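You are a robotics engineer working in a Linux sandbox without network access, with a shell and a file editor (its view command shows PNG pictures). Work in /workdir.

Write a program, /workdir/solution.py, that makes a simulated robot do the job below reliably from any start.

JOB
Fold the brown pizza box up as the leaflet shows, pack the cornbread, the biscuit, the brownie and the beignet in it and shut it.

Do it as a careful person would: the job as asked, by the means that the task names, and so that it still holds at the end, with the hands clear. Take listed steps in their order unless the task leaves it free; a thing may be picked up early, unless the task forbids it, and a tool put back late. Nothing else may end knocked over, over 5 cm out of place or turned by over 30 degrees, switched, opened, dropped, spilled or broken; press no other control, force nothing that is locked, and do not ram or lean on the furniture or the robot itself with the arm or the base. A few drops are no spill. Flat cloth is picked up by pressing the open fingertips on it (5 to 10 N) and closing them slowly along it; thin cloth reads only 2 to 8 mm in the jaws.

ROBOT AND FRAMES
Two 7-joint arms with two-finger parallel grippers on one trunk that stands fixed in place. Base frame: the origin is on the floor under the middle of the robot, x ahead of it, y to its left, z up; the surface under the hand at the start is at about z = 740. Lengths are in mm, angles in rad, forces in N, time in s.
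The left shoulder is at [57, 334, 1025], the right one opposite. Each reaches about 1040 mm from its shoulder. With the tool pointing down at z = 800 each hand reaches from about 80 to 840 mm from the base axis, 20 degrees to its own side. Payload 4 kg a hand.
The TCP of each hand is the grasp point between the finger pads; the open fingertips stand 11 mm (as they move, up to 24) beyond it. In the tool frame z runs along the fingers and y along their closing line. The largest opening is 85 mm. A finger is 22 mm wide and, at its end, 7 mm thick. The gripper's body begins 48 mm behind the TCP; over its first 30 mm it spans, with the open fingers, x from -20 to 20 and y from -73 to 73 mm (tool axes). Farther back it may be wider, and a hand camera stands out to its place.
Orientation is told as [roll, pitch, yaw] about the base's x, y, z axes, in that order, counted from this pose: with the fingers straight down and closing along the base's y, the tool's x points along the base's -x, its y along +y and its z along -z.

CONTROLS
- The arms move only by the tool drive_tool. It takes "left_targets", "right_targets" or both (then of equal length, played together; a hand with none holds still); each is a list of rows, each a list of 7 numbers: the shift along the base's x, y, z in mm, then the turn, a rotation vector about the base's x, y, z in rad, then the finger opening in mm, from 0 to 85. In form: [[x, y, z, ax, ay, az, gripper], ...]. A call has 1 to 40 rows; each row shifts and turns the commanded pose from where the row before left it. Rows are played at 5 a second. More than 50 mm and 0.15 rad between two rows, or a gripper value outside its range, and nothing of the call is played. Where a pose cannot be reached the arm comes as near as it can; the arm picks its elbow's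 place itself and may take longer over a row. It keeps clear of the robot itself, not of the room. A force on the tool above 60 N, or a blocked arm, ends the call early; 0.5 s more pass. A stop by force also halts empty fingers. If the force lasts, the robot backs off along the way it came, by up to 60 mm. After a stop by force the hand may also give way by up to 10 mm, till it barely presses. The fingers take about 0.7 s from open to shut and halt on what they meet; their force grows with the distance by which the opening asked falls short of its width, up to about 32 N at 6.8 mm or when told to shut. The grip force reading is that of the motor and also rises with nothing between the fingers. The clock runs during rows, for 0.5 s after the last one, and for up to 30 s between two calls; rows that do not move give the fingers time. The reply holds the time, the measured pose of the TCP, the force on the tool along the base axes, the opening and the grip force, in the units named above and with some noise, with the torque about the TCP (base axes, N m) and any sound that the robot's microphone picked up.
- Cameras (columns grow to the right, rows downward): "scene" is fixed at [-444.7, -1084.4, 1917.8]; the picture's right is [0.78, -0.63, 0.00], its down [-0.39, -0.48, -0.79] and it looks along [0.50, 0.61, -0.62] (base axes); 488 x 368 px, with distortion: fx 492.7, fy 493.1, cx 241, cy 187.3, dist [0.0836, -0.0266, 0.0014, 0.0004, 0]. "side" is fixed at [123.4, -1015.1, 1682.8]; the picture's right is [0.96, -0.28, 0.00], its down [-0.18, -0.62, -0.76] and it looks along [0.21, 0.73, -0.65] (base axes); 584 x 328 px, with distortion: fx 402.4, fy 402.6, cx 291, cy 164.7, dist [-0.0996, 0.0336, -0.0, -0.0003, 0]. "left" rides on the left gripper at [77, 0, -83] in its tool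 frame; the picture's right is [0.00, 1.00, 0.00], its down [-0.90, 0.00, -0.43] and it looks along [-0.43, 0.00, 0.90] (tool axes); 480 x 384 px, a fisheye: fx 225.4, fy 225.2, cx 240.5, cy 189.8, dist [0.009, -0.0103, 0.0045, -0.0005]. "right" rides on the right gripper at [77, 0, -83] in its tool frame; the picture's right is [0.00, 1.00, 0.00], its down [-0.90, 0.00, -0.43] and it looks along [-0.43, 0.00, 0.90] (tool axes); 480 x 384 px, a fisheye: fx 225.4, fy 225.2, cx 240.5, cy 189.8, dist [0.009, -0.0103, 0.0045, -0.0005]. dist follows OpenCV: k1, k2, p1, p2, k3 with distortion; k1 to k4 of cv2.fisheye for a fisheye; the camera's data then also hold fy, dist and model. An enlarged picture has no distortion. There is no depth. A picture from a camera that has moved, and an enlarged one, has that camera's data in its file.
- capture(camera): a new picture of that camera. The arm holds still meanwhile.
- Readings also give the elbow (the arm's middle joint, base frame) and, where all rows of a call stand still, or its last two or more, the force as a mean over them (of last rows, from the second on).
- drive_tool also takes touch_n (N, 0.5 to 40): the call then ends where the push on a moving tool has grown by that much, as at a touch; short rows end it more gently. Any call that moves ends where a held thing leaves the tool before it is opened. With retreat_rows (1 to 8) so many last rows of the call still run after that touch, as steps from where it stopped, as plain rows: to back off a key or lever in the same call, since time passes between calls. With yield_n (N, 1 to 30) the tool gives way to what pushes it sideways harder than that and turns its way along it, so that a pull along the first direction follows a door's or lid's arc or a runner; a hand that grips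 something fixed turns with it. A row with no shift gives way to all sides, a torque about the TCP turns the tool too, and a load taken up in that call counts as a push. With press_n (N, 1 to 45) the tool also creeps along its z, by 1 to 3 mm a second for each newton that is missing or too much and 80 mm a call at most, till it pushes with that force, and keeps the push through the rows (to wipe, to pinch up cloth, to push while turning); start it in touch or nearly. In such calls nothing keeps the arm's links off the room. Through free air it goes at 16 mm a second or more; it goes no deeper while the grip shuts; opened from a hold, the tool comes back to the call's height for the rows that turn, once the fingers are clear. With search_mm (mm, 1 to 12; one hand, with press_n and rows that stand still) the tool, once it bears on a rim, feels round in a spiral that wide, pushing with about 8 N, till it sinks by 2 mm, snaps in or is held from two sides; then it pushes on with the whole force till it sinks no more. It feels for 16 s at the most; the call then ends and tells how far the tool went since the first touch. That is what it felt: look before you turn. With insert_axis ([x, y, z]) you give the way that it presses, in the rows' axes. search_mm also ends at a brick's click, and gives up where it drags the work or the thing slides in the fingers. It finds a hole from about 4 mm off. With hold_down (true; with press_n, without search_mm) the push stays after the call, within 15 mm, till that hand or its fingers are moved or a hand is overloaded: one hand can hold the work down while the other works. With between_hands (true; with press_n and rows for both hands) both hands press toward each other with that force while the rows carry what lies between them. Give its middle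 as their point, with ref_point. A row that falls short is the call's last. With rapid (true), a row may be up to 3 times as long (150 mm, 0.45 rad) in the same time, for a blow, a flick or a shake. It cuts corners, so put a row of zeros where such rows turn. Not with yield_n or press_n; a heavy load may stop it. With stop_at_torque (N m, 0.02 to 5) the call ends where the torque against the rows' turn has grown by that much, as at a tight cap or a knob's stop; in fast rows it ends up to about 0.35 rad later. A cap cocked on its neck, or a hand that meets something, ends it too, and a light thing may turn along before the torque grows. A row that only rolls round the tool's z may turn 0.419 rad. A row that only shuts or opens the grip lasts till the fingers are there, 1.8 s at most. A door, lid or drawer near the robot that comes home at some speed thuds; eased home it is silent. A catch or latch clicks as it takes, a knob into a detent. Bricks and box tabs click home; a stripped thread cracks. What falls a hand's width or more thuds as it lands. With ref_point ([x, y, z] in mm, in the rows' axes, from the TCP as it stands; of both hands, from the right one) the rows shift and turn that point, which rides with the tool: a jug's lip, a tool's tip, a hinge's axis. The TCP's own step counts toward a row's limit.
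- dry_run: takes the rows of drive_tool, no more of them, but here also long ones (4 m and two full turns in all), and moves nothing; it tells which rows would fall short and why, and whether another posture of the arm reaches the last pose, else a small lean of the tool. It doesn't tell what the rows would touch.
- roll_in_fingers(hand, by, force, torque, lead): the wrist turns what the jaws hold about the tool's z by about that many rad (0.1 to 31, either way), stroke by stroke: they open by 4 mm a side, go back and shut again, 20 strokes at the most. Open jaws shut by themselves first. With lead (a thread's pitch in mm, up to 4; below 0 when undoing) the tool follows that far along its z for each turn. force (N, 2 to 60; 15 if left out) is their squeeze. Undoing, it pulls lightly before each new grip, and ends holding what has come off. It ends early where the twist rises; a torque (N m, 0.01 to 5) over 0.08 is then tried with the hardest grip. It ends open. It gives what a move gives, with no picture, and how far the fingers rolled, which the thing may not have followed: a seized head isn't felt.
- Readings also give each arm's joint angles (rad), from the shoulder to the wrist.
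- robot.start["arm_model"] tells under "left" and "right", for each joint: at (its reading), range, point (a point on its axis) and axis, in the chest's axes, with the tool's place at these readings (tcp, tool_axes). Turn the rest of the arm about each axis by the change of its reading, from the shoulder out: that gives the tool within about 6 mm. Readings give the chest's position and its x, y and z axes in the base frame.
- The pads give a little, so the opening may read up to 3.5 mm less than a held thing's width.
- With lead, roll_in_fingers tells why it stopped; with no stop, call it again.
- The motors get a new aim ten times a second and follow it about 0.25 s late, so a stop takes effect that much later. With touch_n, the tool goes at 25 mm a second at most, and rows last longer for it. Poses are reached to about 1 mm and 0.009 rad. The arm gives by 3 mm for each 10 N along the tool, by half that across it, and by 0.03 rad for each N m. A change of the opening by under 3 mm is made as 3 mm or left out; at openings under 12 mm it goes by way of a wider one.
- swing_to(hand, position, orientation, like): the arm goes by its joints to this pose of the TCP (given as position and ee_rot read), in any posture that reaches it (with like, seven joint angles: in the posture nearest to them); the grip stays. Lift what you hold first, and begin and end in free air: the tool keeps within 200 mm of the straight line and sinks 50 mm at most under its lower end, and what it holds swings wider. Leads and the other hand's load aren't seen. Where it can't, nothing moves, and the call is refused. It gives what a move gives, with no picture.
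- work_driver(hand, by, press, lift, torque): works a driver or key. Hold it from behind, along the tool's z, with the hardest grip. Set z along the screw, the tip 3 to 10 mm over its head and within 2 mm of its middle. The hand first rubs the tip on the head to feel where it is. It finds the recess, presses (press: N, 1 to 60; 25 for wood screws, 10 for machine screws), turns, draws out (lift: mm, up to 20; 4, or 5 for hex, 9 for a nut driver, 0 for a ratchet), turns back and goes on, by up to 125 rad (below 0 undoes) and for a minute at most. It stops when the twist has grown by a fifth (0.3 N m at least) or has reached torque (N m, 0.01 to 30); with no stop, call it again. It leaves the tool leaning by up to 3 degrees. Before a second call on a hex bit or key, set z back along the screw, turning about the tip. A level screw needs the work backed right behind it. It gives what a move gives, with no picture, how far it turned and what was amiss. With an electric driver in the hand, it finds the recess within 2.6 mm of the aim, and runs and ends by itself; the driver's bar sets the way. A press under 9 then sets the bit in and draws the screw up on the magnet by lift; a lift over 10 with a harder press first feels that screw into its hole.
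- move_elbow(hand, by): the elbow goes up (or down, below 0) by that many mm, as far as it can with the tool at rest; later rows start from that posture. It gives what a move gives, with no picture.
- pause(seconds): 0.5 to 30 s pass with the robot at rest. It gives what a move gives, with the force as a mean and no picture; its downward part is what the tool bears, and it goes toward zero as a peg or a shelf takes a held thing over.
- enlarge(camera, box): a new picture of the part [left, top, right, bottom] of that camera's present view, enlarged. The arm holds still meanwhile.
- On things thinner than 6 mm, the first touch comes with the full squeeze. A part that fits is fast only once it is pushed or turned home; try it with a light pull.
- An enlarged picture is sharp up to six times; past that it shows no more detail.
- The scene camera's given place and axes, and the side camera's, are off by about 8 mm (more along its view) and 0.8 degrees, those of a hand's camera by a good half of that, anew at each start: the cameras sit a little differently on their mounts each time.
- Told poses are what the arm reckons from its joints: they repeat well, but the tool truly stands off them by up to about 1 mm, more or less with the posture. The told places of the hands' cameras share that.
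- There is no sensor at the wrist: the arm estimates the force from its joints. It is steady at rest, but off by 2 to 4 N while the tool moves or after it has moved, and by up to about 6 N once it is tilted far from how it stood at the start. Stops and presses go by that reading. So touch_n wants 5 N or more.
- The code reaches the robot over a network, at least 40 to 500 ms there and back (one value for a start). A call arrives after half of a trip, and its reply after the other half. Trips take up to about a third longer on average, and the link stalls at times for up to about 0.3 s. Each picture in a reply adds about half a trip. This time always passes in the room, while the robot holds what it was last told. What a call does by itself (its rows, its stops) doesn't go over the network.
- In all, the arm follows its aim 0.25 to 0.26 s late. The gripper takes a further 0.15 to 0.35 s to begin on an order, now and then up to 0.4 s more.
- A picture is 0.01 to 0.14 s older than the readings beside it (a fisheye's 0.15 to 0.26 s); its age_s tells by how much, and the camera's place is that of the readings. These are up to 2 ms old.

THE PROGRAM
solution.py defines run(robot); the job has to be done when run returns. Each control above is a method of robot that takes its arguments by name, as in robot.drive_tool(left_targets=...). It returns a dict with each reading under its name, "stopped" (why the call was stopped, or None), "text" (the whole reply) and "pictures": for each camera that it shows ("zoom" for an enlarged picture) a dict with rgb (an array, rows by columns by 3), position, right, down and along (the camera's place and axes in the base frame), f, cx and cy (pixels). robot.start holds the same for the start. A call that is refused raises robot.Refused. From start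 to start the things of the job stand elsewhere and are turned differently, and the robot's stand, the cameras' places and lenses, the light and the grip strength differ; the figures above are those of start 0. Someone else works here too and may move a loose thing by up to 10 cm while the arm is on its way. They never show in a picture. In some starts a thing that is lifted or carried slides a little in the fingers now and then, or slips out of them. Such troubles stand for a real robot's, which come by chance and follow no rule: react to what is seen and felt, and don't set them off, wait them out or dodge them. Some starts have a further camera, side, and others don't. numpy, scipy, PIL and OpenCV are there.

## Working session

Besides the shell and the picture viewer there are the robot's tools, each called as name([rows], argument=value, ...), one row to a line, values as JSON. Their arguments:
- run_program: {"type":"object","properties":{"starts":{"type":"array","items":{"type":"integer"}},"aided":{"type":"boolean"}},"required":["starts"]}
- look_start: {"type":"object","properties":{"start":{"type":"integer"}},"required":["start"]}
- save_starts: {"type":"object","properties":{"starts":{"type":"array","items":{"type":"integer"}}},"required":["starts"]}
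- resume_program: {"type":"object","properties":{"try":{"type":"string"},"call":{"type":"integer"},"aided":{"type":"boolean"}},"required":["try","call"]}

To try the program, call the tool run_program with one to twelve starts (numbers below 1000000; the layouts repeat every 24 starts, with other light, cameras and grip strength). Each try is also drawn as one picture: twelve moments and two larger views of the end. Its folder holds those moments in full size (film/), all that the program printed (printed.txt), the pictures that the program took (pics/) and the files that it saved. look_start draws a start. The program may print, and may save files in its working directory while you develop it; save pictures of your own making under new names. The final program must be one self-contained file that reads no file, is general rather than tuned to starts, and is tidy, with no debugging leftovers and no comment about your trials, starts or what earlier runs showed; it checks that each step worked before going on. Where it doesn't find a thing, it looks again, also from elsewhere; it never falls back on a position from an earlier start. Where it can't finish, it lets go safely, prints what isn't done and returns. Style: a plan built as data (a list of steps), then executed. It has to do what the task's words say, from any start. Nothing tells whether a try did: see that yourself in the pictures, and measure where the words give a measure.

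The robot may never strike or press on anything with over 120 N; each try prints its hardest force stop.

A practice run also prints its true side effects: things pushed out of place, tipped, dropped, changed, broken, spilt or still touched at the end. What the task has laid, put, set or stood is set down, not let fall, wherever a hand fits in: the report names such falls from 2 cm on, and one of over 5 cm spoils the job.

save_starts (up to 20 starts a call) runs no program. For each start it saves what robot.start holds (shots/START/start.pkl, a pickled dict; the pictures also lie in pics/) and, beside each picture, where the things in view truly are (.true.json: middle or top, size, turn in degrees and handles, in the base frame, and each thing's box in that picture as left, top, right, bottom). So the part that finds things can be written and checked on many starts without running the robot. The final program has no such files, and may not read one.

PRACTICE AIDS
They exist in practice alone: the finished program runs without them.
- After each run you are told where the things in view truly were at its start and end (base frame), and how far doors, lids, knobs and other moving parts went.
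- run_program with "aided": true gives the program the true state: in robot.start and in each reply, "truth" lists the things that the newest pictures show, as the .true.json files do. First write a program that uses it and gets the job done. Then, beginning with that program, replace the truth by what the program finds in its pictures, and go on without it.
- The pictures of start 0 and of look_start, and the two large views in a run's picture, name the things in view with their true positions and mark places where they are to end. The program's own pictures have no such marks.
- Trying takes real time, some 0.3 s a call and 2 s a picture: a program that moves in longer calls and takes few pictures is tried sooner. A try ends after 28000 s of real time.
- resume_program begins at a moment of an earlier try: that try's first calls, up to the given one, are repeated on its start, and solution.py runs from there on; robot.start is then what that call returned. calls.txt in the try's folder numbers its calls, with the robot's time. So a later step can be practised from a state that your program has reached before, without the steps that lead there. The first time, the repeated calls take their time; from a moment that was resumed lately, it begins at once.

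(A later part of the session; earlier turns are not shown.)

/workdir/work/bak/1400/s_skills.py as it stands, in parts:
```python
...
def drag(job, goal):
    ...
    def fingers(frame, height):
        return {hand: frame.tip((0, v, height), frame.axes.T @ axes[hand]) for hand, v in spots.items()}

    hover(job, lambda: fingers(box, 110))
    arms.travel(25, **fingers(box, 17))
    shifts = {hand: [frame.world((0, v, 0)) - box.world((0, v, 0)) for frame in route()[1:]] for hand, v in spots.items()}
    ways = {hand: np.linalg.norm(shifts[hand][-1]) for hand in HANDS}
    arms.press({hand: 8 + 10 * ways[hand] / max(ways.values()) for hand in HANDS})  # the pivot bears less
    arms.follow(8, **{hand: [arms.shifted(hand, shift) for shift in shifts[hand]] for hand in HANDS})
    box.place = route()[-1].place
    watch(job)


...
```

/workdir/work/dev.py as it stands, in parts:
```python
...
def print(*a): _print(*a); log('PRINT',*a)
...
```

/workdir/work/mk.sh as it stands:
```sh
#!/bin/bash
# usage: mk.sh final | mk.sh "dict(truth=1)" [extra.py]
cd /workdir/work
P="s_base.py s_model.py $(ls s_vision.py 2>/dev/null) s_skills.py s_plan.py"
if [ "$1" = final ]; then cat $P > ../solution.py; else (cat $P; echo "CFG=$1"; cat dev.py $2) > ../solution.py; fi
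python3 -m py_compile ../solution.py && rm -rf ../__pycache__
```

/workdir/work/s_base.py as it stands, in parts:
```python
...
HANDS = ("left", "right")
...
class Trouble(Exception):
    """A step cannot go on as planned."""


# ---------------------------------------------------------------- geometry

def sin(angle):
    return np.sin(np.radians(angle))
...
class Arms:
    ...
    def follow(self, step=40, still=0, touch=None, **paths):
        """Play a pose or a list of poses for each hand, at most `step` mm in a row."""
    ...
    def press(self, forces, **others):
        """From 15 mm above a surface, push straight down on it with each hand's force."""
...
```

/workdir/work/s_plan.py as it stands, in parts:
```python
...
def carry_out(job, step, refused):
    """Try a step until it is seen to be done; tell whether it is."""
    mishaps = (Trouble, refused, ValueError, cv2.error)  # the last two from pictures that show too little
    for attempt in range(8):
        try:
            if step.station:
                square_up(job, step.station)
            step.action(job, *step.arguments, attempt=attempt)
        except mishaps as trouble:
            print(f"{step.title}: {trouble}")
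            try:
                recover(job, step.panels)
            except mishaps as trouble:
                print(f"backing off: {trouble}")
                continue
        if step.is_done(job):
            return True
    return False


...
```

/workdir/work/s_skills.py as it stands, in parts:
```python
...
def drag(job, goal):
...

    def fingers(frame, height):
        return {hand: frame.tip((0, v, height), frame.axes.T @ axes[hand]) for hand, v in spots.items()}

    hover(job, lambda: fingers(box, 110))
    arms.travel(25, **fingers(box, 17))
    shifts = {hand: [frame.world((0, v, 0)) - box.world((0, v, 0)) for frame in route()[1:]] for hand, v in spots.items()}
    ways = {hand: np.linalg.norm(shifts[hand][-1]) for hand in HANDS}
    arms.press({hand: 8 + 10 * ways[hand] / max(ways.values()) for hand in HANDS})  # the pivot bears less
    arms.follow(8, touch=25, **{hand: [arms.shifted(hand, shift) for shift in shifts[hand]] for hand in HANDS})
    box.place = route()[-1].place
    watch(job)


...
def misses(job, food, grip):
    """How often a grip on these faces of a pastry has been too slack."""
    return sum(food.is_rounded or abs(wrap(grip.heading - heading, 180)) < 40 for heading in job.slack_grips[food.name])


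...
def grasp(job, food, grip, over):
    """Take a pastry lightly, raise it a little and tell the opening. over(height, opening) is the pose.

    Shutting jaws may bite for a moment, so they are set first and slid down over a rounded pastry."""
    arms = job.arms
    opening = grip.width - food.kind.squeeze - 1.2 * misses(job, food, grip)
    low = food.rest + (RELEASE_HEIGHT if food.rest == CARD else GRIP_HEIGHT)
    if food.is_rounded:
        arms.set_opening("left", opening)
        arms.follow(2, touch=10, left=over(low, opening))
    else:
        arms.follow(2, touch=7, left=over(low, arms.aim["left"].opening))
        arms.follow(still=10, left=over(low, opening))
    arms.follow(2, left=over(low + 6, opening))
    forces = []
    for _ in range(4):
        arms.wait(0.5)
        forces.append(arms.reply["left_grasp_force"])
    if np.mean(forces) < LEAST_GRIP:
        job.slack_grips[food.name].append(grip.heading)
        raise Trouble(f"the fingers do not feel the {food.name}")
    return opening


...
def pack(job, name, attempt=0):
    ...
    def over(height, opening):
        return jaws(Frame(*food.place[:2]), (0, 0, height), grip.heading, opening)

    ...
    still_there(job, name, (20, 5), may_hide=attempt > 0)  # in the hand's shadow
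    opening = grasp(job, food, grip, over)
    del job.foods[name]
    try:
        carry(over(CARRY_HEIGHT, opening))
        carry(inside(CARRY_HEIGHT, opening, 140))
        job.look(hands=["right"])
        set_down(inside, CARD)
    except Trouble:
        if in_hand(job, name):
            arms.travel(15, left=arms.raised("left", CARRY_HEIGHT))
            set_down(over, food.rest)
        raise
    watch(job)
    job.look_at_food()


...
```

resume_program(try="057_start89", call=177, aided=true)

```text
start 89: the program ran to its end; ended at 2671 s after 1690 calls; force stops 0; side effects: none; picture: runs/058_start89/film.png
truly, at the start (base frame, mm): brown pizza box middle [509.0, -154.0, 741.0], turned 161.0 degrees; cornbread middle [466.0, 164.0, 764.0], turned 94.0 degrees; brown pizza box inside top [508.0, -156.0, 743.0], turned 161.0 degrees; biscuit middle [466.0, 249.0, 765.0], turned 90.0 degrees; brownie middle [381.0, 164.0, 762.0], turned 87.0 degrees; beignet middle [381.0, 249.0, 764.0], turned 97.0 degrees; box leaflet middle [632.0, 291.0, 873.0], turned -87.0 degrees; blue serving board middle [424.0, 206.0, 745.0], turned 90.0 degrees; brown pizza box right side middle [401.0, -116.0, 741.0], turned to -0.0 degrees (shut 90.0, open 0.0); brown pizza box right back ear middle [362.0, -227.0, 741.0], turned to 0.0 degrees (shut 90.0, open 0.0); brown pizza box back wall middle [469.0, -267.0, 741.0], turned to -0.0 degrees (shut 90.0, open 0.0); brown pizza box right front ear middle [441.0, -5.0, 741.0], turned to -0.0 degrees (shut 90.0, open 0.0); brown pizza box front wall middle [549.0, -42.0, 741.0], turned to -0.0 degrees (shut 90.0, open 0.0); brown pizza box inner wall middle [569.0, 16.0, 741.0], turned to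 -0.0 degrees (shut 90.0, open 0.0); brown pizza box wall top middle [559.0, -13.0, 741.0], turned to -0.0 degrees (shut 90.0, open 0.0); brown pizza box left side middle [617.0, -192.0, 741.0], turned to -0.0 degrees (shut 90.0, open 0.0)
truly, at the end (base frame, mm): brown pizza box middle [619.0, -162.0, 741.0], turned -180.0 degrees; cornbread middle [466.0, 164.0, 764.0], turned 94.0 degrees; brown pizza box inside top [619.0, -164.0, 743.0], turned -180.0 degrees; biscuit middle [466.0, 249.0, 765.0], turned 90.0 degrees; brownie middle [381.0, 164.0, 762.0], turned 87.0 degrees; beignet middle [381.0, 249.0, 764.0], turned 97.0 degrees; brown pizza box wall top middle [618.0, -74.0, 797.0], turned to 88.8 degrees (shut 90.0, open 0.0); brown pizza box inner wall middle [618.0, -78.0, 770.0], turned to 90.5 degrees (shut 90.0, open 0.0); brown pizza box front wall middle [618.0, -70.0, 769.0], turned to 89.5 degrees (shut 90.0, open 0.0); brown pizza box left front ear middle [676.0, -74.0, 769.0], turned to 89.6 degrees (shut 90.0, open 0.0); brown pizza box right front ear middle [561.0, -74.0, 769.0], turned to 89.6 degrees (shut 90.0, open 0.0); brown pizza box left side middle [705.0, -162.0, 769.0], turned to 89.1 degrees (shut 90.0, open 0.0); brown pizza box right side middle [532.0, -163.0, 769.0], turned to 89.1 degrees (shut 90.0, open 0.0); brown pizza box lid middle [619.0, -396.0, 742.0], turned to -0.0 degrees (shut 90.0, open 0.0); brown pizza box left back ear middle [677.0, -257.0, 769.0], turned to 77.7 degrees (shut 90.0, open 0.0); brown pizza box right back ear middle [561.0, -257.0, 769.0], turned to 78.4 degrees (shut 90.0, open 0.0)
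truly, parts that move: brown pizza box right side turns from 90 (shut) to 0 (open) degrees: -0 at the start, -0 to 143.8 on the way, 89.1 at the end; brown pizza box right back ear turns from 90 (shut) to 0 (open) degrees: 0 at the start, -20.8 to 136.6 on the way, 78.4 at the end; brown pizza box back wall turns from 90 (shut) to 0 (open) degrees: -0 at the start, -1.1 to 0.3 on the way, 0 at the end; brown pizza box right front ear turns from 90 (shut) to 0 (open) degrees: -0 at the start, -20.9 to 138.2 on the way, 89.6 at the end; brown pizza box front wall turns from 90 (shut) to 0 (open) degrees: -0 at the start, -0.1 to 91.8 on the way, 89.5 at the end; brown pizza box inner wall turns from 90 (shut) to 0 (open) degrees: -0 at the start, -0 to 121.6 on the way, 90.5 at the end; brown pizza box wall top turns from 90 (shut) to 0 (open) degrees: -0 at the start, -0 to 94.4 on the way, 88.8 at the end; brown pizza box left side turns from 90 (shut) to 0 (open) degrees: -0 at the start, -0 to 142 on the way, 89.1 at the end
x: a hand cannot reach its place
backing off: a hand cannot reach its place
x: a hand cannot reach its place
The box is folded, packed and shut.
```

```bash
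cd /workdir/runs; grep -E "^XX|PRINT" 058_start89/log.txt | cut -c1-200
```

```text
XX 18 5 8 30 {1: (8, 231), -1: (16, 216)} [ 521.  -165.     0.1]
XX 10 5 8 30 {1: (0, 249), -1: (0, 255)} [ 531.  -179.8    0.5]
XX 18 0 8 30 {1: (10, 204), -1: (18, 166)} [ 577.5 -155.2    2.7]
XX 18 15 8 30 {1: (5, 157), -1: (18, 128)} [ 620.7 -150.    -0.1]
XX 18 5 3 30 {1: (10, 194), -1: (18, 187)} [ 621.  -128.2   -0.2]
XX 18 5 8 0 {1: (6, 188), -1: (18, 213)} [ 620.3 -139.9   -0.1]
PRINT x: a hand cannot reach its place
PRINT backing off: a hand cannot reach its place
XX 18 5 8 30 {1: (15, 192), -1: (18, 160)} [ 621.  -134.    -0.1]
XX 10 5 8 30 {1: (0, 219), -1: (0, 255)} [ 621.2 -166.2   -0.3]
XX 18 0 8 30 {1: (11, 184), -1: (18, 176)} [ 621.4 -153.1   -0.2]
XX 18 15 8 30 {1: (9, 213), -1: (16, 211)} [ 621.3 -165.6   -0.3]
XX 18 5 3 30 {1: (10, 221), -1: (17, 208)} [ 621.2 -149.8   -0.2]
PRINT x: a hand cannot reach its place
PRINT The box is folded, packed and shut.
```

```bash
cd /workdir/work
python3 - <<'EOF'
from PIL import Image
for n in ('leaf1','leaf2','leaf3'): print(Image.open(n+'.png').size)
EOF
```

```text
(1440, 960)
(960, 960)
(960, 960)
```

View /workdir/work/leaf1.png

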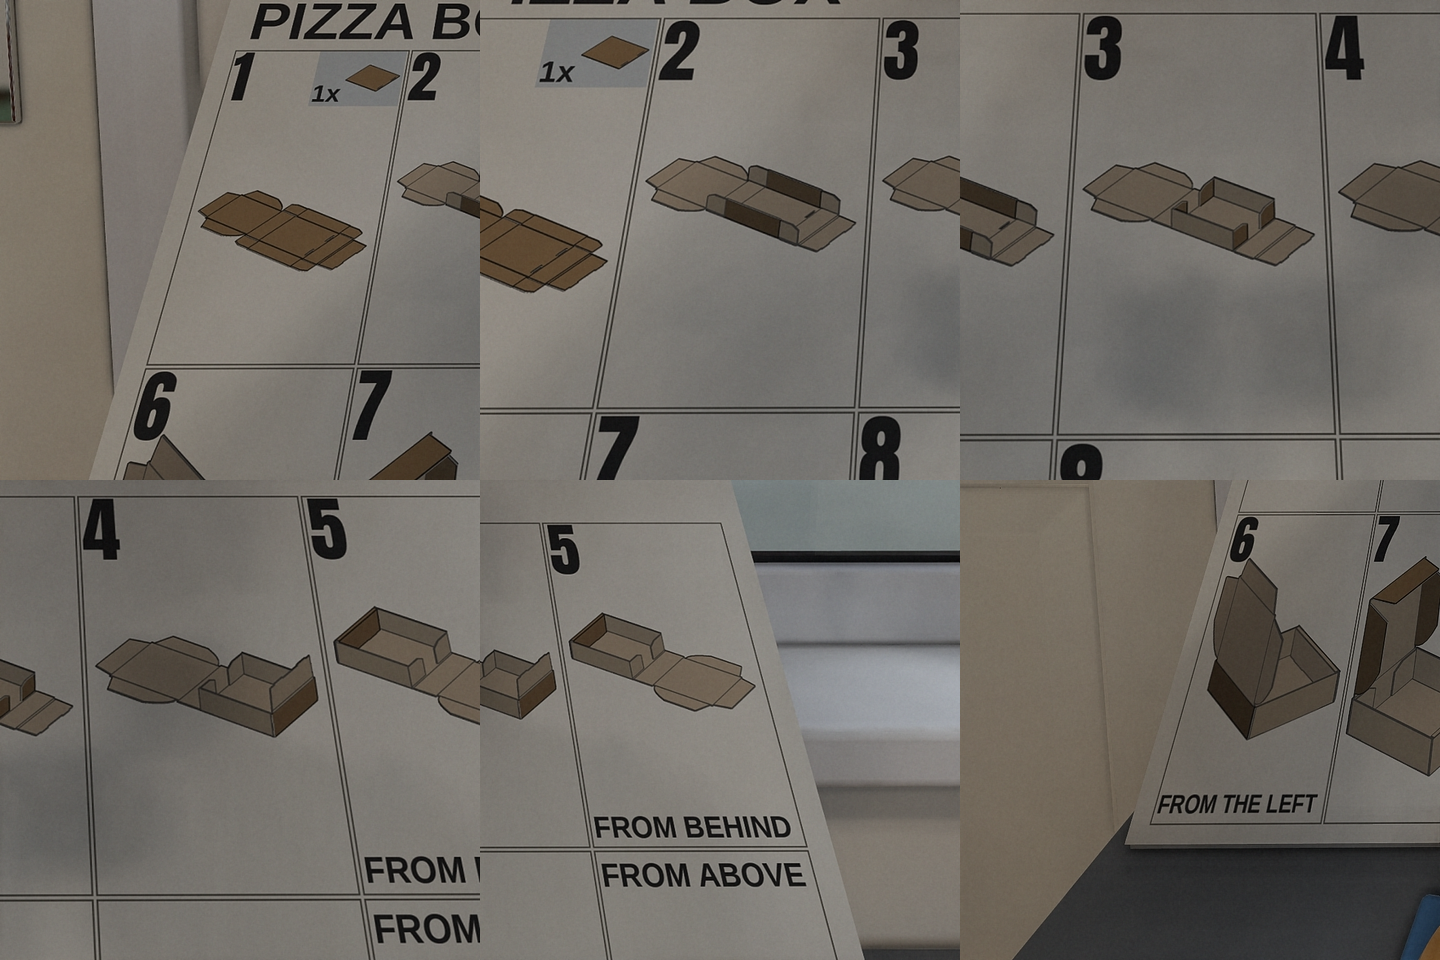

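```bash
cd /workdir/work; mkdir -p bak/1700; cp s_*.py bak/1700/; python3 - <<'EOF'
import re
def sub(f,a,b):
    s=open(f).read(); assert s.count(a)==1,(f,a,s.count(a)); open(f,'w').write(s.replace(a,b))
sub('s_skills.py','arms.press({hand: 8 + 10 * ways[hand] / max(ways.values()) for hand in HANDS})','arms.press({hand: 7 + 10 * ways[hand] / sum(ways.values()) for hand in HANDS})')
sub('s_skills.py','arms.follow(8, touch=25, **{hand','arms.follow(8, **{hand')
sub('s_skills.py','''        arms.follow(2, touch=10, left=over(low, opening))
''','''        arms.follow(2, touch=7, left=over(food.rest + food.kind.size[2] - 5, opening))
        arms.follow(2, touch=20, left=over(low, opening))
''')
sub('s_skills.py','- 1.2 * misses(job, food, grip)','- 1.0 * misses(job, food, grip)')
sub('s_base.py','''    """A step cannot go on as planned."""

''','''    """A step cannot go on as planned."""


MISHAPS = (Trouble, ValueError, cv2.error)  # the last two come of pictures that show too little

''')
sub('s_skills.py','''    except Trouble:
        if in_hand''','''    except MISHAPS:
        if in_hand''')
sub('s_plan.py','''    mishaps = (Trouble, refused, ValueError, cv2.error)  # the last two from pictures that show too little
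''','''    mishaps = (*MISHAPS, refused)
''')
EOF
cat smoke.py; ./mk.sh final; python3 smoke.py; python3 -m pyflakes ../solution.py 2>&1 | head; awk 'length>125' ../solution.py | wc -l
```

```text
# runs solution.py against a kinematic mock with stubbed vision: catches python errors only
import pickle,os,sys,numpy as np
from scipy.spatial.transform import Rotation as R
os.makedirs('/tmp/smoke',exist_ok=True); os.chdir('/tmp/smoke')
G={'__name__':'sol'}; exec(compile(open('/workdir/solution.py').read(),'solution.py','exec'),G)
class Robot:
    class Refused(Exception): pass
    def __init__(s):
        s.start=pickle.load(open('/workdir/shots/9/start.pkl','rb')); s.r={k:v for k,v in s.start.items() if k!='pictures'}; s.n=0
    def drive_tool(s,**kw):
        s.n+=1
        for h in('left','right'):
            rows=kw.get(h+'_targets',[]); assert len(rows)<=40
            for row in rows:
                assert np.linalg.norm(row[:3])<=50 and np.linalg.norm(row[3:6])<=.15 and 0<=row[6]<=85,row
                s.r[h+'_position']=np.add(s.r[h+'_position'],row[:3]); s.r[h+'_ee_rot']=(R.from_rotvec(row[3:6])*R.from_euler('xyz',s.r[h+'_ee_rot'])).as_euler('xyz'); s.r[h+'_gripper_width']=row[6]; s.r[h+'_grasp_force']=3
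            s.r[h+'_ft_force']=[0,0,max(0,770-s.r[h+'_position'][2])*2+20*(s.r[h+'_gripper_width']==36)]
        s.r['time']+=1; return dict(s.r,stopped=None,text='heard: click, click')
    def pause(s,seconds): return dict(s.r,stopped=None,text='')
    def capture(s,camera): return dict(pictures=s.start['pictures'],text='')
def spot(view,name,box,edge):
    k=G['FOODS'][name]; i=list(G['FOODS']).index(name); inbox=view.hand=='left' and G['_last'][0]
    f=G['Food'](name,*(box.world((*k.spot,0))[:2] if inbox else (400+85*(i//2),180-85*(i%2)))); f.rest=3.0 if inbox else 10.0; return f
G["View"].at=lambda s,i,p:np.ones(1); G['_last']=[False]; _w=G['watch']; _s=G['seek']
def w(job,*a,**k): G['_last'][0]=True; return _w(job,*a,**k)
def sk(job,*a,**k): G['_last'][0]=False; return _s(job,*a,**k)
G.update(find_blank=lambda v:G['Box'](463,-234,-25),calibrate=lambda *a:None,map_table=lambda *a:(300,59),track_box=lambda *a,**k:None,spot_food=spot,watch=w,seek=sk)
r=Robot(); G['run'](r); print(r.n,'calls')
The box is folded, packed and shut.
343 calls
python3.13: No module named pyflakes
1
```

run_program(starts=[98,99,100,101,102,103,104,105,106,107,108,109])

```text
start 98: the program ran to its end; ended at 844 s after 477 calls; force stops 0; side effects: none; picture: runs/059_start98/film.png
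truly, at the start (base frame, mm): brown pizza box middle [432.0, -233.0, 741.0], turned 174.0 degrees; cornbread middle [380.0, 136.0, 764.0], turned 111.0 degrees; brown pizza box inside top [432.0, -235.0, 743.0], turned 174.0 degrees; biscuit middle [356.0, 218.0, 765.0], turned 107.0 degrees; brownie middle [298.0, 112.0, 762.0], turned 104.0 degrees; beignet middle [274.0, 194.0, 764.0], turned 114.0 degrees; box leaflet middle [539.0, 235.0, 873.0], turned -90.0 degrees; brown pizza box left side middle [546.0, -244.0, 741.0], turned to -0.0 degrees (shut 90.0, open 0.0); brown pizza box left front ear middle [557.0, -127.0, 741.0], turned to -0.0 degrees (shut 90.0, open 0.0); brown pizza box front wall middle [444.0, -115.0, 741.0], turned to -0.0 degrees (shut 90.0, open 0.0); brown pizza box wall top middle [447.0, -84.0, 741.0], turned to -0.0 degrees (shut 90.0, open 0.0); brown pizza box inner wall middle [450.0, -54.0, 741.0], turned to -0.0 degrees (shut 90.0, open 0.0); brown pizza box left back ear middle [534.0, -361.0, 741.0], turned to 0.0 degrees (shut 90.0, open 0.0); brown pizza box back wall middle [421.0, -352.0, 741.0], turned to -0.0 degrees (shut 90.0, open 0.0); brown pizza box right side middle [319.0, -222.0, 741.0], turned to -0.0 degrees (shut 90.0, open 0.0); brown pizza box right front ear middle [330.0, -105.0, 741.0], turned to -0.0 degrees (shut 90.0, open 0.0)
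truly, at the end (base frame, mm): brown pizza box middle [379.0, -92.0, 741.0], turned 179.0 degrees; cornbread middle [416.0, -130.0, 757.0], turned 88.0 degrees; biscuit middle [341.0, -129.0, 758.0], turned 129.0 degrees; brownie middle [415.0, -53.0, 755.0], turned 179.0 degrees; beignet middle [345.0, -55.0, 757.0], turned 178.0 degrees; brown pizza box lid middle [379.0, -100.0, 794.0], turned to 94.1 degrees (shut 90.0, open 0.0); brown pizza box wall top middle [380.0, -4.0, 797.0], turned to 87.3 degrees (shut 90.0, open 0.0); brown pizza box inner wall middle [380.0, -8.0, 770.0], turned to 91.9 degrees (shut 90.0, open 0.0); brown pizza box lid flap middle [380.0, -12.0, 768.0], turned to 85.7 degrees (shut 90.0, open 0.0); brown pizza box front wall middle [380.0, -1.0, 769.0], turned to 89.5 degrees (shut 90.0, open 0.0); brown pizza box right lid wing middle [297.0, -95.0, 772.0], turned to 90.1 degrees (shut 90.0, open 0.0); brown pizza box left lid wing middle [461.0, -98.0, 772.0], turned to 89.5 degrees (shut 90.0, open 0.0); brown pizza box right side middle [292.0, -91.0, 769.0], turned to 89.6 degrees (shut 90.0, open 0.0); brown pizza box left side middle [465.0, -94.0, 769.0], turned to 89.6 degrees (shut 90.0, open 0.0); brown pizza box left front ear middle [438.0, -5.0, 769.0], turned to 89.6 degrees (shut 90.0, open 0.0); brown pizza box back wall middle [377.0, -185.0, 769.0], turned to 87.8 degrees (shut 90.0, open 0.0)
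truly, parts that move: brown pizza box left side turns from 90 (shut) to 0 (open) degrees: -0 at the start, -0 to 143.9 on the way, 89.6 at the end; brown pizza box left front ear turns from 90 (shut) to 0 (open) degrees: -0 at the start, -21 to 136.4 on the way, 89.6 at the end; brown pizza box front wall turns from 90 (shut) to 0 (open) degrees: -0 at the start, -0.2 to 91.4 on the way, 89.5 at the end; brown pizza box wall top turns from 90 (shut) to 0 (open) degrees: -0 at the start, -0 to 94.5 on the way, 87.3 at the end; brown pizza box inner wall turns from 90 (shut) to 0 (open) degrees: -0 at the start, -0 to 123.4 on the way, 91.9 at the end; brown pizza box left back ear turns from 90 (shut) to 0 (open) degrees: 0 at the start, -21 to 138.1 on the way, 89.5 at the end; brown pizza box back wall turns from 90 (shut) to 0 (open) degrees: -0 at the start, -1 to 90.4 on the way, 87.8 at the end; brown pizza box right side turns from 90 (shut) to 0 (open) degrees: -0 at the start, -0 to 143.9 on the way, 89.6 at the end
pack the brownie: the fingers do not feel the brownie
The box is folded, packed and shut.

start 99: the program ran to its end; ended at 753 s after 456 calls; force stops 0; side effects: none; picture: runs/059_start99/film.png
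truly, at the start (base frame, mm): brown pizza box middle [474.0, -191.0, 741.0], turned 176.0 degrees; cornbread middle [322.0, 203.0, 764.0], turned -86.0 degrees; brown pizza box inside top [474.0, -193.0, 743.0], turned 176.0 degrees; biscuit middle [323.0, 118.0, 765.0], turned -90.0 degrees; brownie middle [407.0, 204.0, 762.0], turned -93.0 degrees; beignet middle [408.0, 119.0, 764.0], turned -83.0 degrees; box leaflet middle [584.0, 280.0, 873.0], turned -92.0 degrees; blue serving board middle [365.0, 161.0, 745.0], turned -90.0 degrees; brown pizza box right side middle [360.0, -183.0, 741.0], turned to -0.0 degrees (shut 90.0, open 0.0); brown pizza box front wall middle [483.0, -72.0, 741.0], turned to -0.0 degrees (shut 90.0, open 0.0); brown pizza box right front ear middle [369.0, -66.0, 741.0], turned to -0.0 degrees (shut 90.0, open 0.0); brown pizza box wall top middle [485.0, -42.0, 741.0], turned to -0.0 degrees (shut 90.0, open 0.0); brown pizza box back wall middle [465.0, -310.0, 741.0], turned to -0.0 degrees (shut 90.0, open 0.0); brown pizza box right back ear middle [351.0, -300.0, 741.0], turned to 0.0 degrees (shut 90.0, open 0.0); brown pizza box left side middle [588.0, -200.0, 741.0], turned to -0.0 degrees (shut 90.0, open 0.0); brown pizza box inner wall middle [487.0, -11.0, 741.0], turned to -0.0 degrees (shut 90.0, open 0.0)
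truly, at the end (base frame, mm): brown pizza box middle [423.0, -60.0, 741.0], turned 179.0 degrees; cornbread middle [460.0, -99.0, 757.0], turned -91.0 degrees; brown pizza box inside top [423.0, -62.0, 743.0], turned 179.0 degrees; biscuit middle [388.0, -98.0, 758.0], turned -65.0 degrees; brownie middle [461.0, -27.0, 755.0], turned -91.0 degrees; brown pizza box lid middle [423.0, -67.0, 793.0], turned to 94.2 degrees (shut 90.0, open 0.0); brown pizza box wall top middle [424.0, 28.0, 797.0], turned to 82.8 degrees (shut 90.0, open 0.0); brown pizza box inner wall middle [424.0, 24.0, 770.0], turned to 96.4 degrees (shut 90.0, open 0.0); brown pizza box lid flap middle [424.0, 20.0, 767.0], turned to 85.6 degrees (shut 90.0, open 0.0); brown pizza box front wall middle [424.0, 32.0, 769.0], turned to 89.5 degrees (shut 90.0, open 0.0); brown pizza box left lid wing middle [505.0, -66.0, 771.0], turned to 88.4 degrees (shut 90.0, open 0.0); brown pizza box right lid wing middle [341.0, -63.0, 771.0], turned to 89.7 degrees (shut 90.0, open 0.0); brown pizza box left side middle [509.0, -61.0, 769.0], turned to 89.6 degrees (shut 90.0, open 0.0); brown pizza box left front ear middle [481.0, 27.0, 769.0], turned to 89.6 degrees (shut 90.0, open 0.0); brown pizza box right front ear middle [367.0, 29.0, 769.0], turned to 89.6 degrees (shut 90.0, open 0.0); brown pizza box right side middle [336.0, -59.0, 769.0], turned to 89.6 degrees (shut 90.0, open 0.0)
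truly, parts that move: brown pizza box right side turns from 90 (shut) to 0 (open) degrees: -0 at the start, -0 to 145.4 on the way, 89.6 at the end; brown pizza box front wall turns from 90 (shut) to 0 (open) degrees: -0 at the start, -0.1 to 91 on the way, 89.5 at the end; brown pizza box right front ear turns from 90 (shut) to 0 (open) degrees: -0 at the start, -25.2 to 136.6 on the way, 89.6 at the end; brown pizza box wall top turns from 90 (shut) to 0 (open) degrees: -0 at the start, -0 to 89.4 on the way, 82.8 at the end; brown pizza box back wall turns from 90 (shut) to 0 (open) degrees: -0 at the start, -0.6 to 90.4 on the way, 88 at the end; brown pizza box right back ear turns from 90 (shut) to 0 (open) degrees: 0 at the start, -25.2 to 136.4 on the way, 89.5 at the end; brown pizza box left side turns from 90 (shut) to 0 (open) degrees: -0 at the start, -0 to 142.2 on the way, 89.6 at the end; brown pizza box inner wall turns from 90 (shut) to 0 (open) degrees: -0 at the start, -0 to 121.2 on the way, 96.4 at the end
pack the beignet: the fingers do not feel the beignet
The box is folded, packed and shut.

start 100: the program ran to its end; ended at 758 s after 463 calls; force stops 0; side effects: none; picture: runs/059_start100/film.png
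truly, at the start (base frame, mm): brown pizza box middle [319.0, -231.0, 741.0], turned 179.0 degrees; cornbread middle [354.0, 118.0, 764.0], turned 80.0 degrees; brown pizza box inside top [319.0, -233.0, 743.0], turned 179.0 degrees; biscuit middle [375.0, 200.0, 765.0], turned 76.0 degrees; brownie middle [272.0, 139.0, 762.0], turned 73.0 degrees; beignet middle [293.0, 221.0, 764.0], turned 83.0 degrees; box leaflet middle [539.0, 185.0, 873.0], turned -90.0 degrees; brown pizza box left front ear middle [435.0, -116.0, 741.0], turned to -0.0 degrees (shut 90.0, open 0.0); brown pizza box left side middle [433.0, -233.0, 741.0], turned to -0.0 degrees (shut 90.0, open 0.0); brown pizza box front wall middle [321.0, -112.0, 741.0], turned to -0.0 degrees (shut 90.0, open 0.0); brown pizza box wall top middle [322.0, -81.0, 741.0], turned to -0.0 degrees (shut 90.0, open 0.0); brown pizza box inner wall middle [322.0, -51.0, 741.0], turned to -0.0 degrees (shut 90.0, open 0.0); blue serving board middle [324.0, 170.0, 745.0], turned 76.0 degrees; brown pizza box left back ear middle [431.0, -351.0, 741.0], turned to 0.0 degrees (shut 90.0, open 0.0); brown pizza box back wall middle [317.0, -351.0, 741.0], turned to -0.0 degrees (shut 90.0, open 0.0); door lever middle [672.0, 612.0, 1021.0], turned to -0.0 degrees (shut 0.0, open 40.0)
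truly, at the end (base frame, mm): brown pizza box middle [373.0, -143.0, 741.0], turned 179.0 degrees; brown pizza box inside top [373.0, -145.0, 743.0], turned 179.0 degrees; brownie middle [412.0, -105.0, 755.0], turned 88.0 degrees; brown pizza box lid middle [373.0, -150.0, 794.0], turned to 93.6 degrees (shut 90.0, open 0.0); brown pizza box wall top middle [375.0, -55.0, 797.0], turned to 82.9 degrees (shut 90.0, open 0.0); brown pizza box inner wall middle [375.0, -59.0, 770.0], turned to 96.3 degrees (shut 90.0, open 0.0); brown pizza box lid flap middle [375.0, -63.0, 768.0], turned to 86.3 degrees (shut 90.0, open 0.0); brown pizza box front wall middle [375.0, -51.0, 769.0], turned to 89.5 degrees (shut 90.0, open 0.0); brown pizza box left lid wing middle [455.0, -149.0, 772.0], turned to 88.5 degrees (shut 90.0, open 0.0); brown pizza box right lid wing middle [290.0, -145.0, 772.0], turned to 88.2 degrees (shut 90.0, open 0.0); brown pizza box left side middle [460.0, -145.0, 769.0], turned to 89.5 degrees (shut 90.0, open 0.0); brown pizza box left front ear middle [432.0, -56.0, 769.0], turned to 89.6 degrees (shut 90.0, open 0.0); brown pizza box right side middle [286.0, -141.0, 769.0], turned to 89.5 degrees (shut 90.0, open 0.0); brown pizza box right front ear middle [318.0, -53.0, 769.0], turned to 89.6 degrees (shut 90.0, open 0.0); brown pizza box back wall middle [371.0, -236.0, 769.0], turned to 88.2 degrees (shut 90.0, open 0.0); brown pizza box left back ear middle [428.0, -233.0, 769.0], turned to 89.5 degrees (shut 90.0, open 0.0)
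truly, parts that move: brown pizza box left front ear turns from 90 (shut) to 0 (open) degrees: -0 at the start, -16.4 to 136.1 on the way, 89.6 at the end; brown pizza box left side turns from 90 (shut) to 0 (open) degrees: -0 at the start, -0 to 142.2 on the way, 89.5 at the end; brown pizza box front wall turns from 90 (shut) to 0 (open) degrees: -0 at the start, -0.1 to 91 on the way, 89.5 at the end; brown pizza box wall top turns from 90 (shut) to 0 (open) degrees: -0 at the start, -0 to 94.4 on the way, 82.9 at the end; brown pizza box inner wall turns from 90 (shut) to 0 (open) degrees: -0 at the start, -0 to 120.5 on the way, 96.3 at the end; brown pizza box left back ear turns from 90 (shut) to 0 (open) degrees: 0 at the start, -16.4 to 135.9 on the way, 89.5 at the end; brown pizza box back wall turns from 90 (shut) to 0 (open) degrees: -0 at the start, -1.1 to 90.5 on the way, 88.2 at the end; door lever turns from 0 (shut) to 40 (open) degrees: -0 at the start, -0 to -0 on the way, -0 at the end
The box is folded, packed and shut.

start 101: the program ran to its end; ended at 874 s after 470 calls; force stops 0; side effects: none; picture: runs/059_start101/film.png
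truly, at the start (base frame, mm): brown pizza box middle [343.0, -198.0, 741.0], turned -163.0 degrees; cornbread middle [369.0, 254.0, 764.0], turned 174.0 degrees; brown pizza box inside top [344.0, -199.0, 743.0], turned -163.0 degrees; biscuit middle [285.0, 268.0, 765.0], turned 170.0 degrees; brownie middle [355.0, 170.0, 762.0], turned 167.0 degrees; beignet middle [271.0, 184.0, 764.0], turned 177.0 degrees; box leaflet middle [539.0, 235.0, 873.0], turned -90.0 degrees; brown pizza box left front ear middle [417.0, -51.0, 741.0], turned to -0.0 degrees (shut 90.0, open 0.0); brown pizza box left side middle [452.0, -164.0, 741.0], turned to -0.0 degrees (shut 90.0, open 0.0); door lever middle [672.0, 662.0, 1021.0], turned to -0.0 degrees (shut 0.0, open 40.0); blue serving board middle [320.0, 219.0, 745.0], turned 170.0 degrees; brown pizza box front wall middle [307.0, -84.0, 741.0], turned to -0.0 degrees (shut 90.0, open 0.0); brown pizza box wall top middle [298.0, -54.0, 741.0], turned to -0.0 degrees (shut 90.0, open 0.0); brown pizza box inner wall middle [289.0, -25.0, 741.0], turned to -0.0 degrees (shut 90.0, open 0.0); brown pizza box left back ear middle [487.0, -276.0, 741.0], turned to 0.0 degrees (shut 90.0, open 0.0); brown pizza box back wall middle [379.0, -312.0, 741.0], turned to -0.0 degrees (shut 90.0, open 0.0)
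truly, at the end (base frame, mm): brown pizza box middle [372.0, -94.0, 741.0], turned 179.0 degrees; cornbread middle [407.0, -133.0, 757.0], turned 180.0 degrees; brown pizza box inside top [372.0, -95.0, 743.0], turned 179.0 degrees; biscuit middle [336.0, -134.0, 758.0], turned -113.0 degrees; brownie middle [410.0, -56.0, 755.0], turned 179.0 degrees; beignet middle [339.0, -59.0, 757.0], turned -90.0 degrees; brown pizza box lid middle [372.0, -101.0, 793.0], turned to 94.4 degrees (shut 90.0, open 0.0); brown pizza box wall top middle [374.0, -5.0, 797.0], turned to 83.6 degrees (shut 90.0, open 0.0); brown pizza box inner wall middle [374.0, -9.0, 770.0], turned to 95.7 degrees (shut 90.0, open 0.0); brown pizza box lid flap middle [373.0, -13.0, 767.0], turned to 85.4 degrees (shut 90.0, open 0.0); brown pizza box front wall middle [374.0, -2.0, 769.0], turned to 89.5 degrees (shut 90.0, open 0.0); brown pizza box right lid wing middle [289.0, -97.0, 771.0], turned to 88.2 degrees (shut 90.0, open 0.0); brown pizza box left lid wing middle [454.0, -100.0, 771.0], turned to 89.3 degrees (shut 90.0, open 0.0); brown pizza box right side middle [285.0, -92.0, 769.0], turned to 89.7 degrees (shut 90.0, open 0.0); brown pizza box left side middle [459.0, -95.0, 769.0], turned to 89.7 degrees (shut 90.0, open 0.0); brown pizza box right front ear middle [316.0, -4.0, 769.0], turned to 89.6 degrees (shut 90.0, open 0.0)
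truly, parts that move: brown pizza box left front ear turns from 90 (shut) to 0 (open) degrees: -0 at the start, -21.8 to 137.4 on the way, 89.6 at the end; brown pizza box left side turns from 90 (shut) to 0 (open) degrees: -0 at the start, -0 to 144.2 on the way, 89.7 at the end; door lever turns from 0 (shut) to 40 (open) degrees: -0 at the start, -0 to -0 on the way, -0 at the end; brown pizza box front wall turns from 90 (shut) to 0 (open) degrees: -0 at the start, -0.1 to 90.7 on the way, 89.5 at the end; brown pizza box wall top turns from 90 (shut) to 0 (open) degrees: -0 at the start, -0 to 94.4 on the way, 83.6 at the end; brown pizza box inner wall turns from 90 (shut) to 0 (open) degrees: -0 at the start, -0 to 122 on the way, 95.7 at the end; brown pizza box left back ear turns from 90 (shut) to 0 (open) degrees: 0 at the start, -21.7 to 135.8 on the way, 89.5 at the end; brown pizza box back wall turns from 90 (shut) to 0 (open) degrees: -0 at the start, -1 to 90.5 on the way, 87.8 at the end
The box is folded, packed and shut.

start 102: the program ran to its end; ended at 888 s after 453 calls; force stops 0; side effects: none; picture: runs/059_start102/film.png
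truly, at the start (base frame, mm): brown pizza box middle [524.0, -257.0, 741.0], turned 177.0 degrees; cornbread middle [418.0, 132.0, 764.0], turned 87.0 degrees; brown pizza box inside top [524.0, -258.0, 743.0], turned 177.0 degrees; biscuit middle [428.0, 216.0, 765.0], turned 83.0 degrees; brownie middle [334.0, 142.0, 762.0], turned 80.0 degrees; beignet middle [344.0, 226.0, 764.0], turned 90.0 degrees; brown pizza box front wall middle [531.0, -138.0, 741.0], turned to -0.0 degrees (shut 90.0, open 0.0); brown pizza box right side middle [410.0, -250.0, 741.0], turned to -0.0 degrees (shut 90.0, open 0.0); brown pizza box wall top middle [533.0, -107.0, 741.0], turned to -0.0 degrees (shut 90.0, open 0.0); brown pizza box right front ear middle [417.0, -133.0, 741.0], turned to -0.0 degrees (shut 90.0, open 0.0); box leaflet middle [589.0, 185.0, 873.0], turned -90.0 degrees; brown pizza box inner wall middle [534.0, -76.0, 741.0], turned to -0.0 degrees (shut 90.0, open 0.0); brown pizza box left side middle [638.0, -263.0, 741.0], turned to -0.0 degrees (shut 90.0, open 0.0); brown pizza box left front ear middle [645.0, -146.0, 741.0], turned to -0.0 degrees (shut 90.0, open 0.0); brown pizza box back wall middle [517.0, -376.0, 741.0], turned to -0.0 degrees (shut 90.0, open 0.0); brown pizza box right back ear middle [403.0, -367.0, 741.0], turned to 0.0 degrees (shut 90.0, open 0.0)
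truly, at the end (base frame, mm): brown pizza box middle [428.0, -144.0, 741.0], turned 180.0 degrees; cornbread middle [464.0, -182.0, 757.0], turned 89.0 degrees; biscuit middle [392.0, -182.0, 758.0], turned 108.0 degrees; brownie middle [463.0, -105.0, 755.0], turned 91.0 degrees; beignet middle [392.0, -108.0, 757.0], turned 90.0 degrees; brown pizza box lid middle [428.0, -150.0, 794.0], turned to 93.0 degrees (shut 90.0, open 0.0); brown pizza box wall top middle [429.0, -56.0, 797.0], turned to 86.9 degrees (shut 90.0, open 0.0); brown pizza box inner wall middle [429.0, -59.0, 770.0], turned to 92.3 degrees (shut 90.0, open 0.0); brown pizza box lid flap middle [429.0, -63.0, 768.0], turned to 87.0 degrees (shut 90.0, open 0.0); brown pizza box front wall middle [429.0, -52.0, 769.0], turned to 89.5 degrees (shut 90.0, open 0.0); brown pizza box right lid wing middle [346.0, -147.0, 772.0], turned to 89.1 degrees (shut 90.0, open 0.0); brown pizza box left lid wing middle [511.0, -148.0, 772.0], turned to 88.1 degrees (shut 90.0, open 0.0); brown pizza box right side middle [341.0, -143.0, 769.0], turned to 89.5 degrees (shut 90.0, open 0.0); brown pizza box left side middle [515.0, -145.0, 769.0], turned to 89.5 degrees (shut 90.0, open 0.0); brown pizza box left front ear middle [486.0, -56.0, 769.0], turned to 89.6 degrees (shut 90.0, open 0.0); brown pizza box back wall middle [427.0, -236.0, 769.0], turned to 88.9 degrees (shut 90.0, open 0.0)
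truly, parts that move: brown pizza box front wall turns from 90 (shut) to 0 (open) degrees: -0 at the start, -0.1 to 90.6 on the way, 89.5 at the end; brown pizza box right side turns from 90 (shut) to 0 (open) degrees: -0 at the start, -0 to 143.4 on the way, 89.5 at the end; brown pizza box wall top turns from 90 (shut) to 0 (open) degrees: -0 at the start, -0 to 94.7 on the way, 86.9 at the end; brown pizza box right front ear turns from 90 (shut) to 0 (open) degrees: -0 at the start, -19.6 to 136.1 on the way, 89.6 at the end; brown pizza box inner wall turns from 90 (shut) to 0 (open) degrees: -0 at the start, -0 to 121.6 on the way, 92.3 at the end; brown pizza box left side turns from 90 (shut) to 0 (open) degrees: -0 at the start, -0 to 142.4 on the way, 89.5 at the end; brown pizza box left front ear turns from 90 (shut) to 0 (open) degrees: -0 at the start, -17.1 to 135 on the way, 89.6 at the end; brown pizza box back wall turns from 90 (shut) to 0 (open) degrees: -0 at the start, -1.1 to 90.4 on the way, 88.9 at the end
pack the biscuit: the fingers do not feel the biscuit
The box is folded, packed and shut.

start 103: the program ran to its end; ended at 956 s after 470 calls; force stops 0; side effects: none; picture: runs/059_start103/film.png
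truly, at the start (base frame, mm): brown pizza box middle [384.0, -175.0, 741.0], turned -153.0 degrees; cornbread middle [282.0, 273.0, 764.0], turned -88.0 degrees; brown pizza box inside top [384.0, -176.0, 743.0], turned -153.0 degrees; biscuit middle [280.0, 188.0, 765.0], turned -92.0 degrees; brownie middle [367.0, 270.0, 762.0], turned -95.0 degrees; beignet middle [365.0, 185.0, 764.0], turned -85.0 degrees; box leaflet middle [533.0, 292.0, 873.0], turned -88.0 degrees; blue serving board middle [324.0, 229.0, 745.0], turned -92.0 degrees; brown pizza box left side middle [485.0, -122.0, 741.0], turned to -0.0 degrees (shut 90.0, open 0.0); brown pizza box left front ear middle [431.0, -18.0, 741.0], turned to -0.0 degrees (shut 90.0, open 0.0); brown pizza box front wall middle [329.0, -69.0, 741.0], turned to -0.0 degrees (shut 90.0, open 0.0); brown pizza box wall top middle [315.0, -41.0, 741.0], turned to -0.0 degrees (shut 90.0, open 0.0); brown pizza box inner wall middle [301.0, -14.0, 741.0], turned to -0.0 degrees (shut 90.0, open 0.0); brown pizza box left back ear middle [539.0, -227.0, 741.0], turned to 0.0 degrees (shut 90.0, open 0.0); brown pizza box back wall middle [438.0, -281.0, 741.0], turned to -0.0 degrees (shut 90.0, open 0.0); brown pizza box right side middle [282.0, -227.0, 741.0], turned to -0.0 degrees (shut 90.0, open 0.0)
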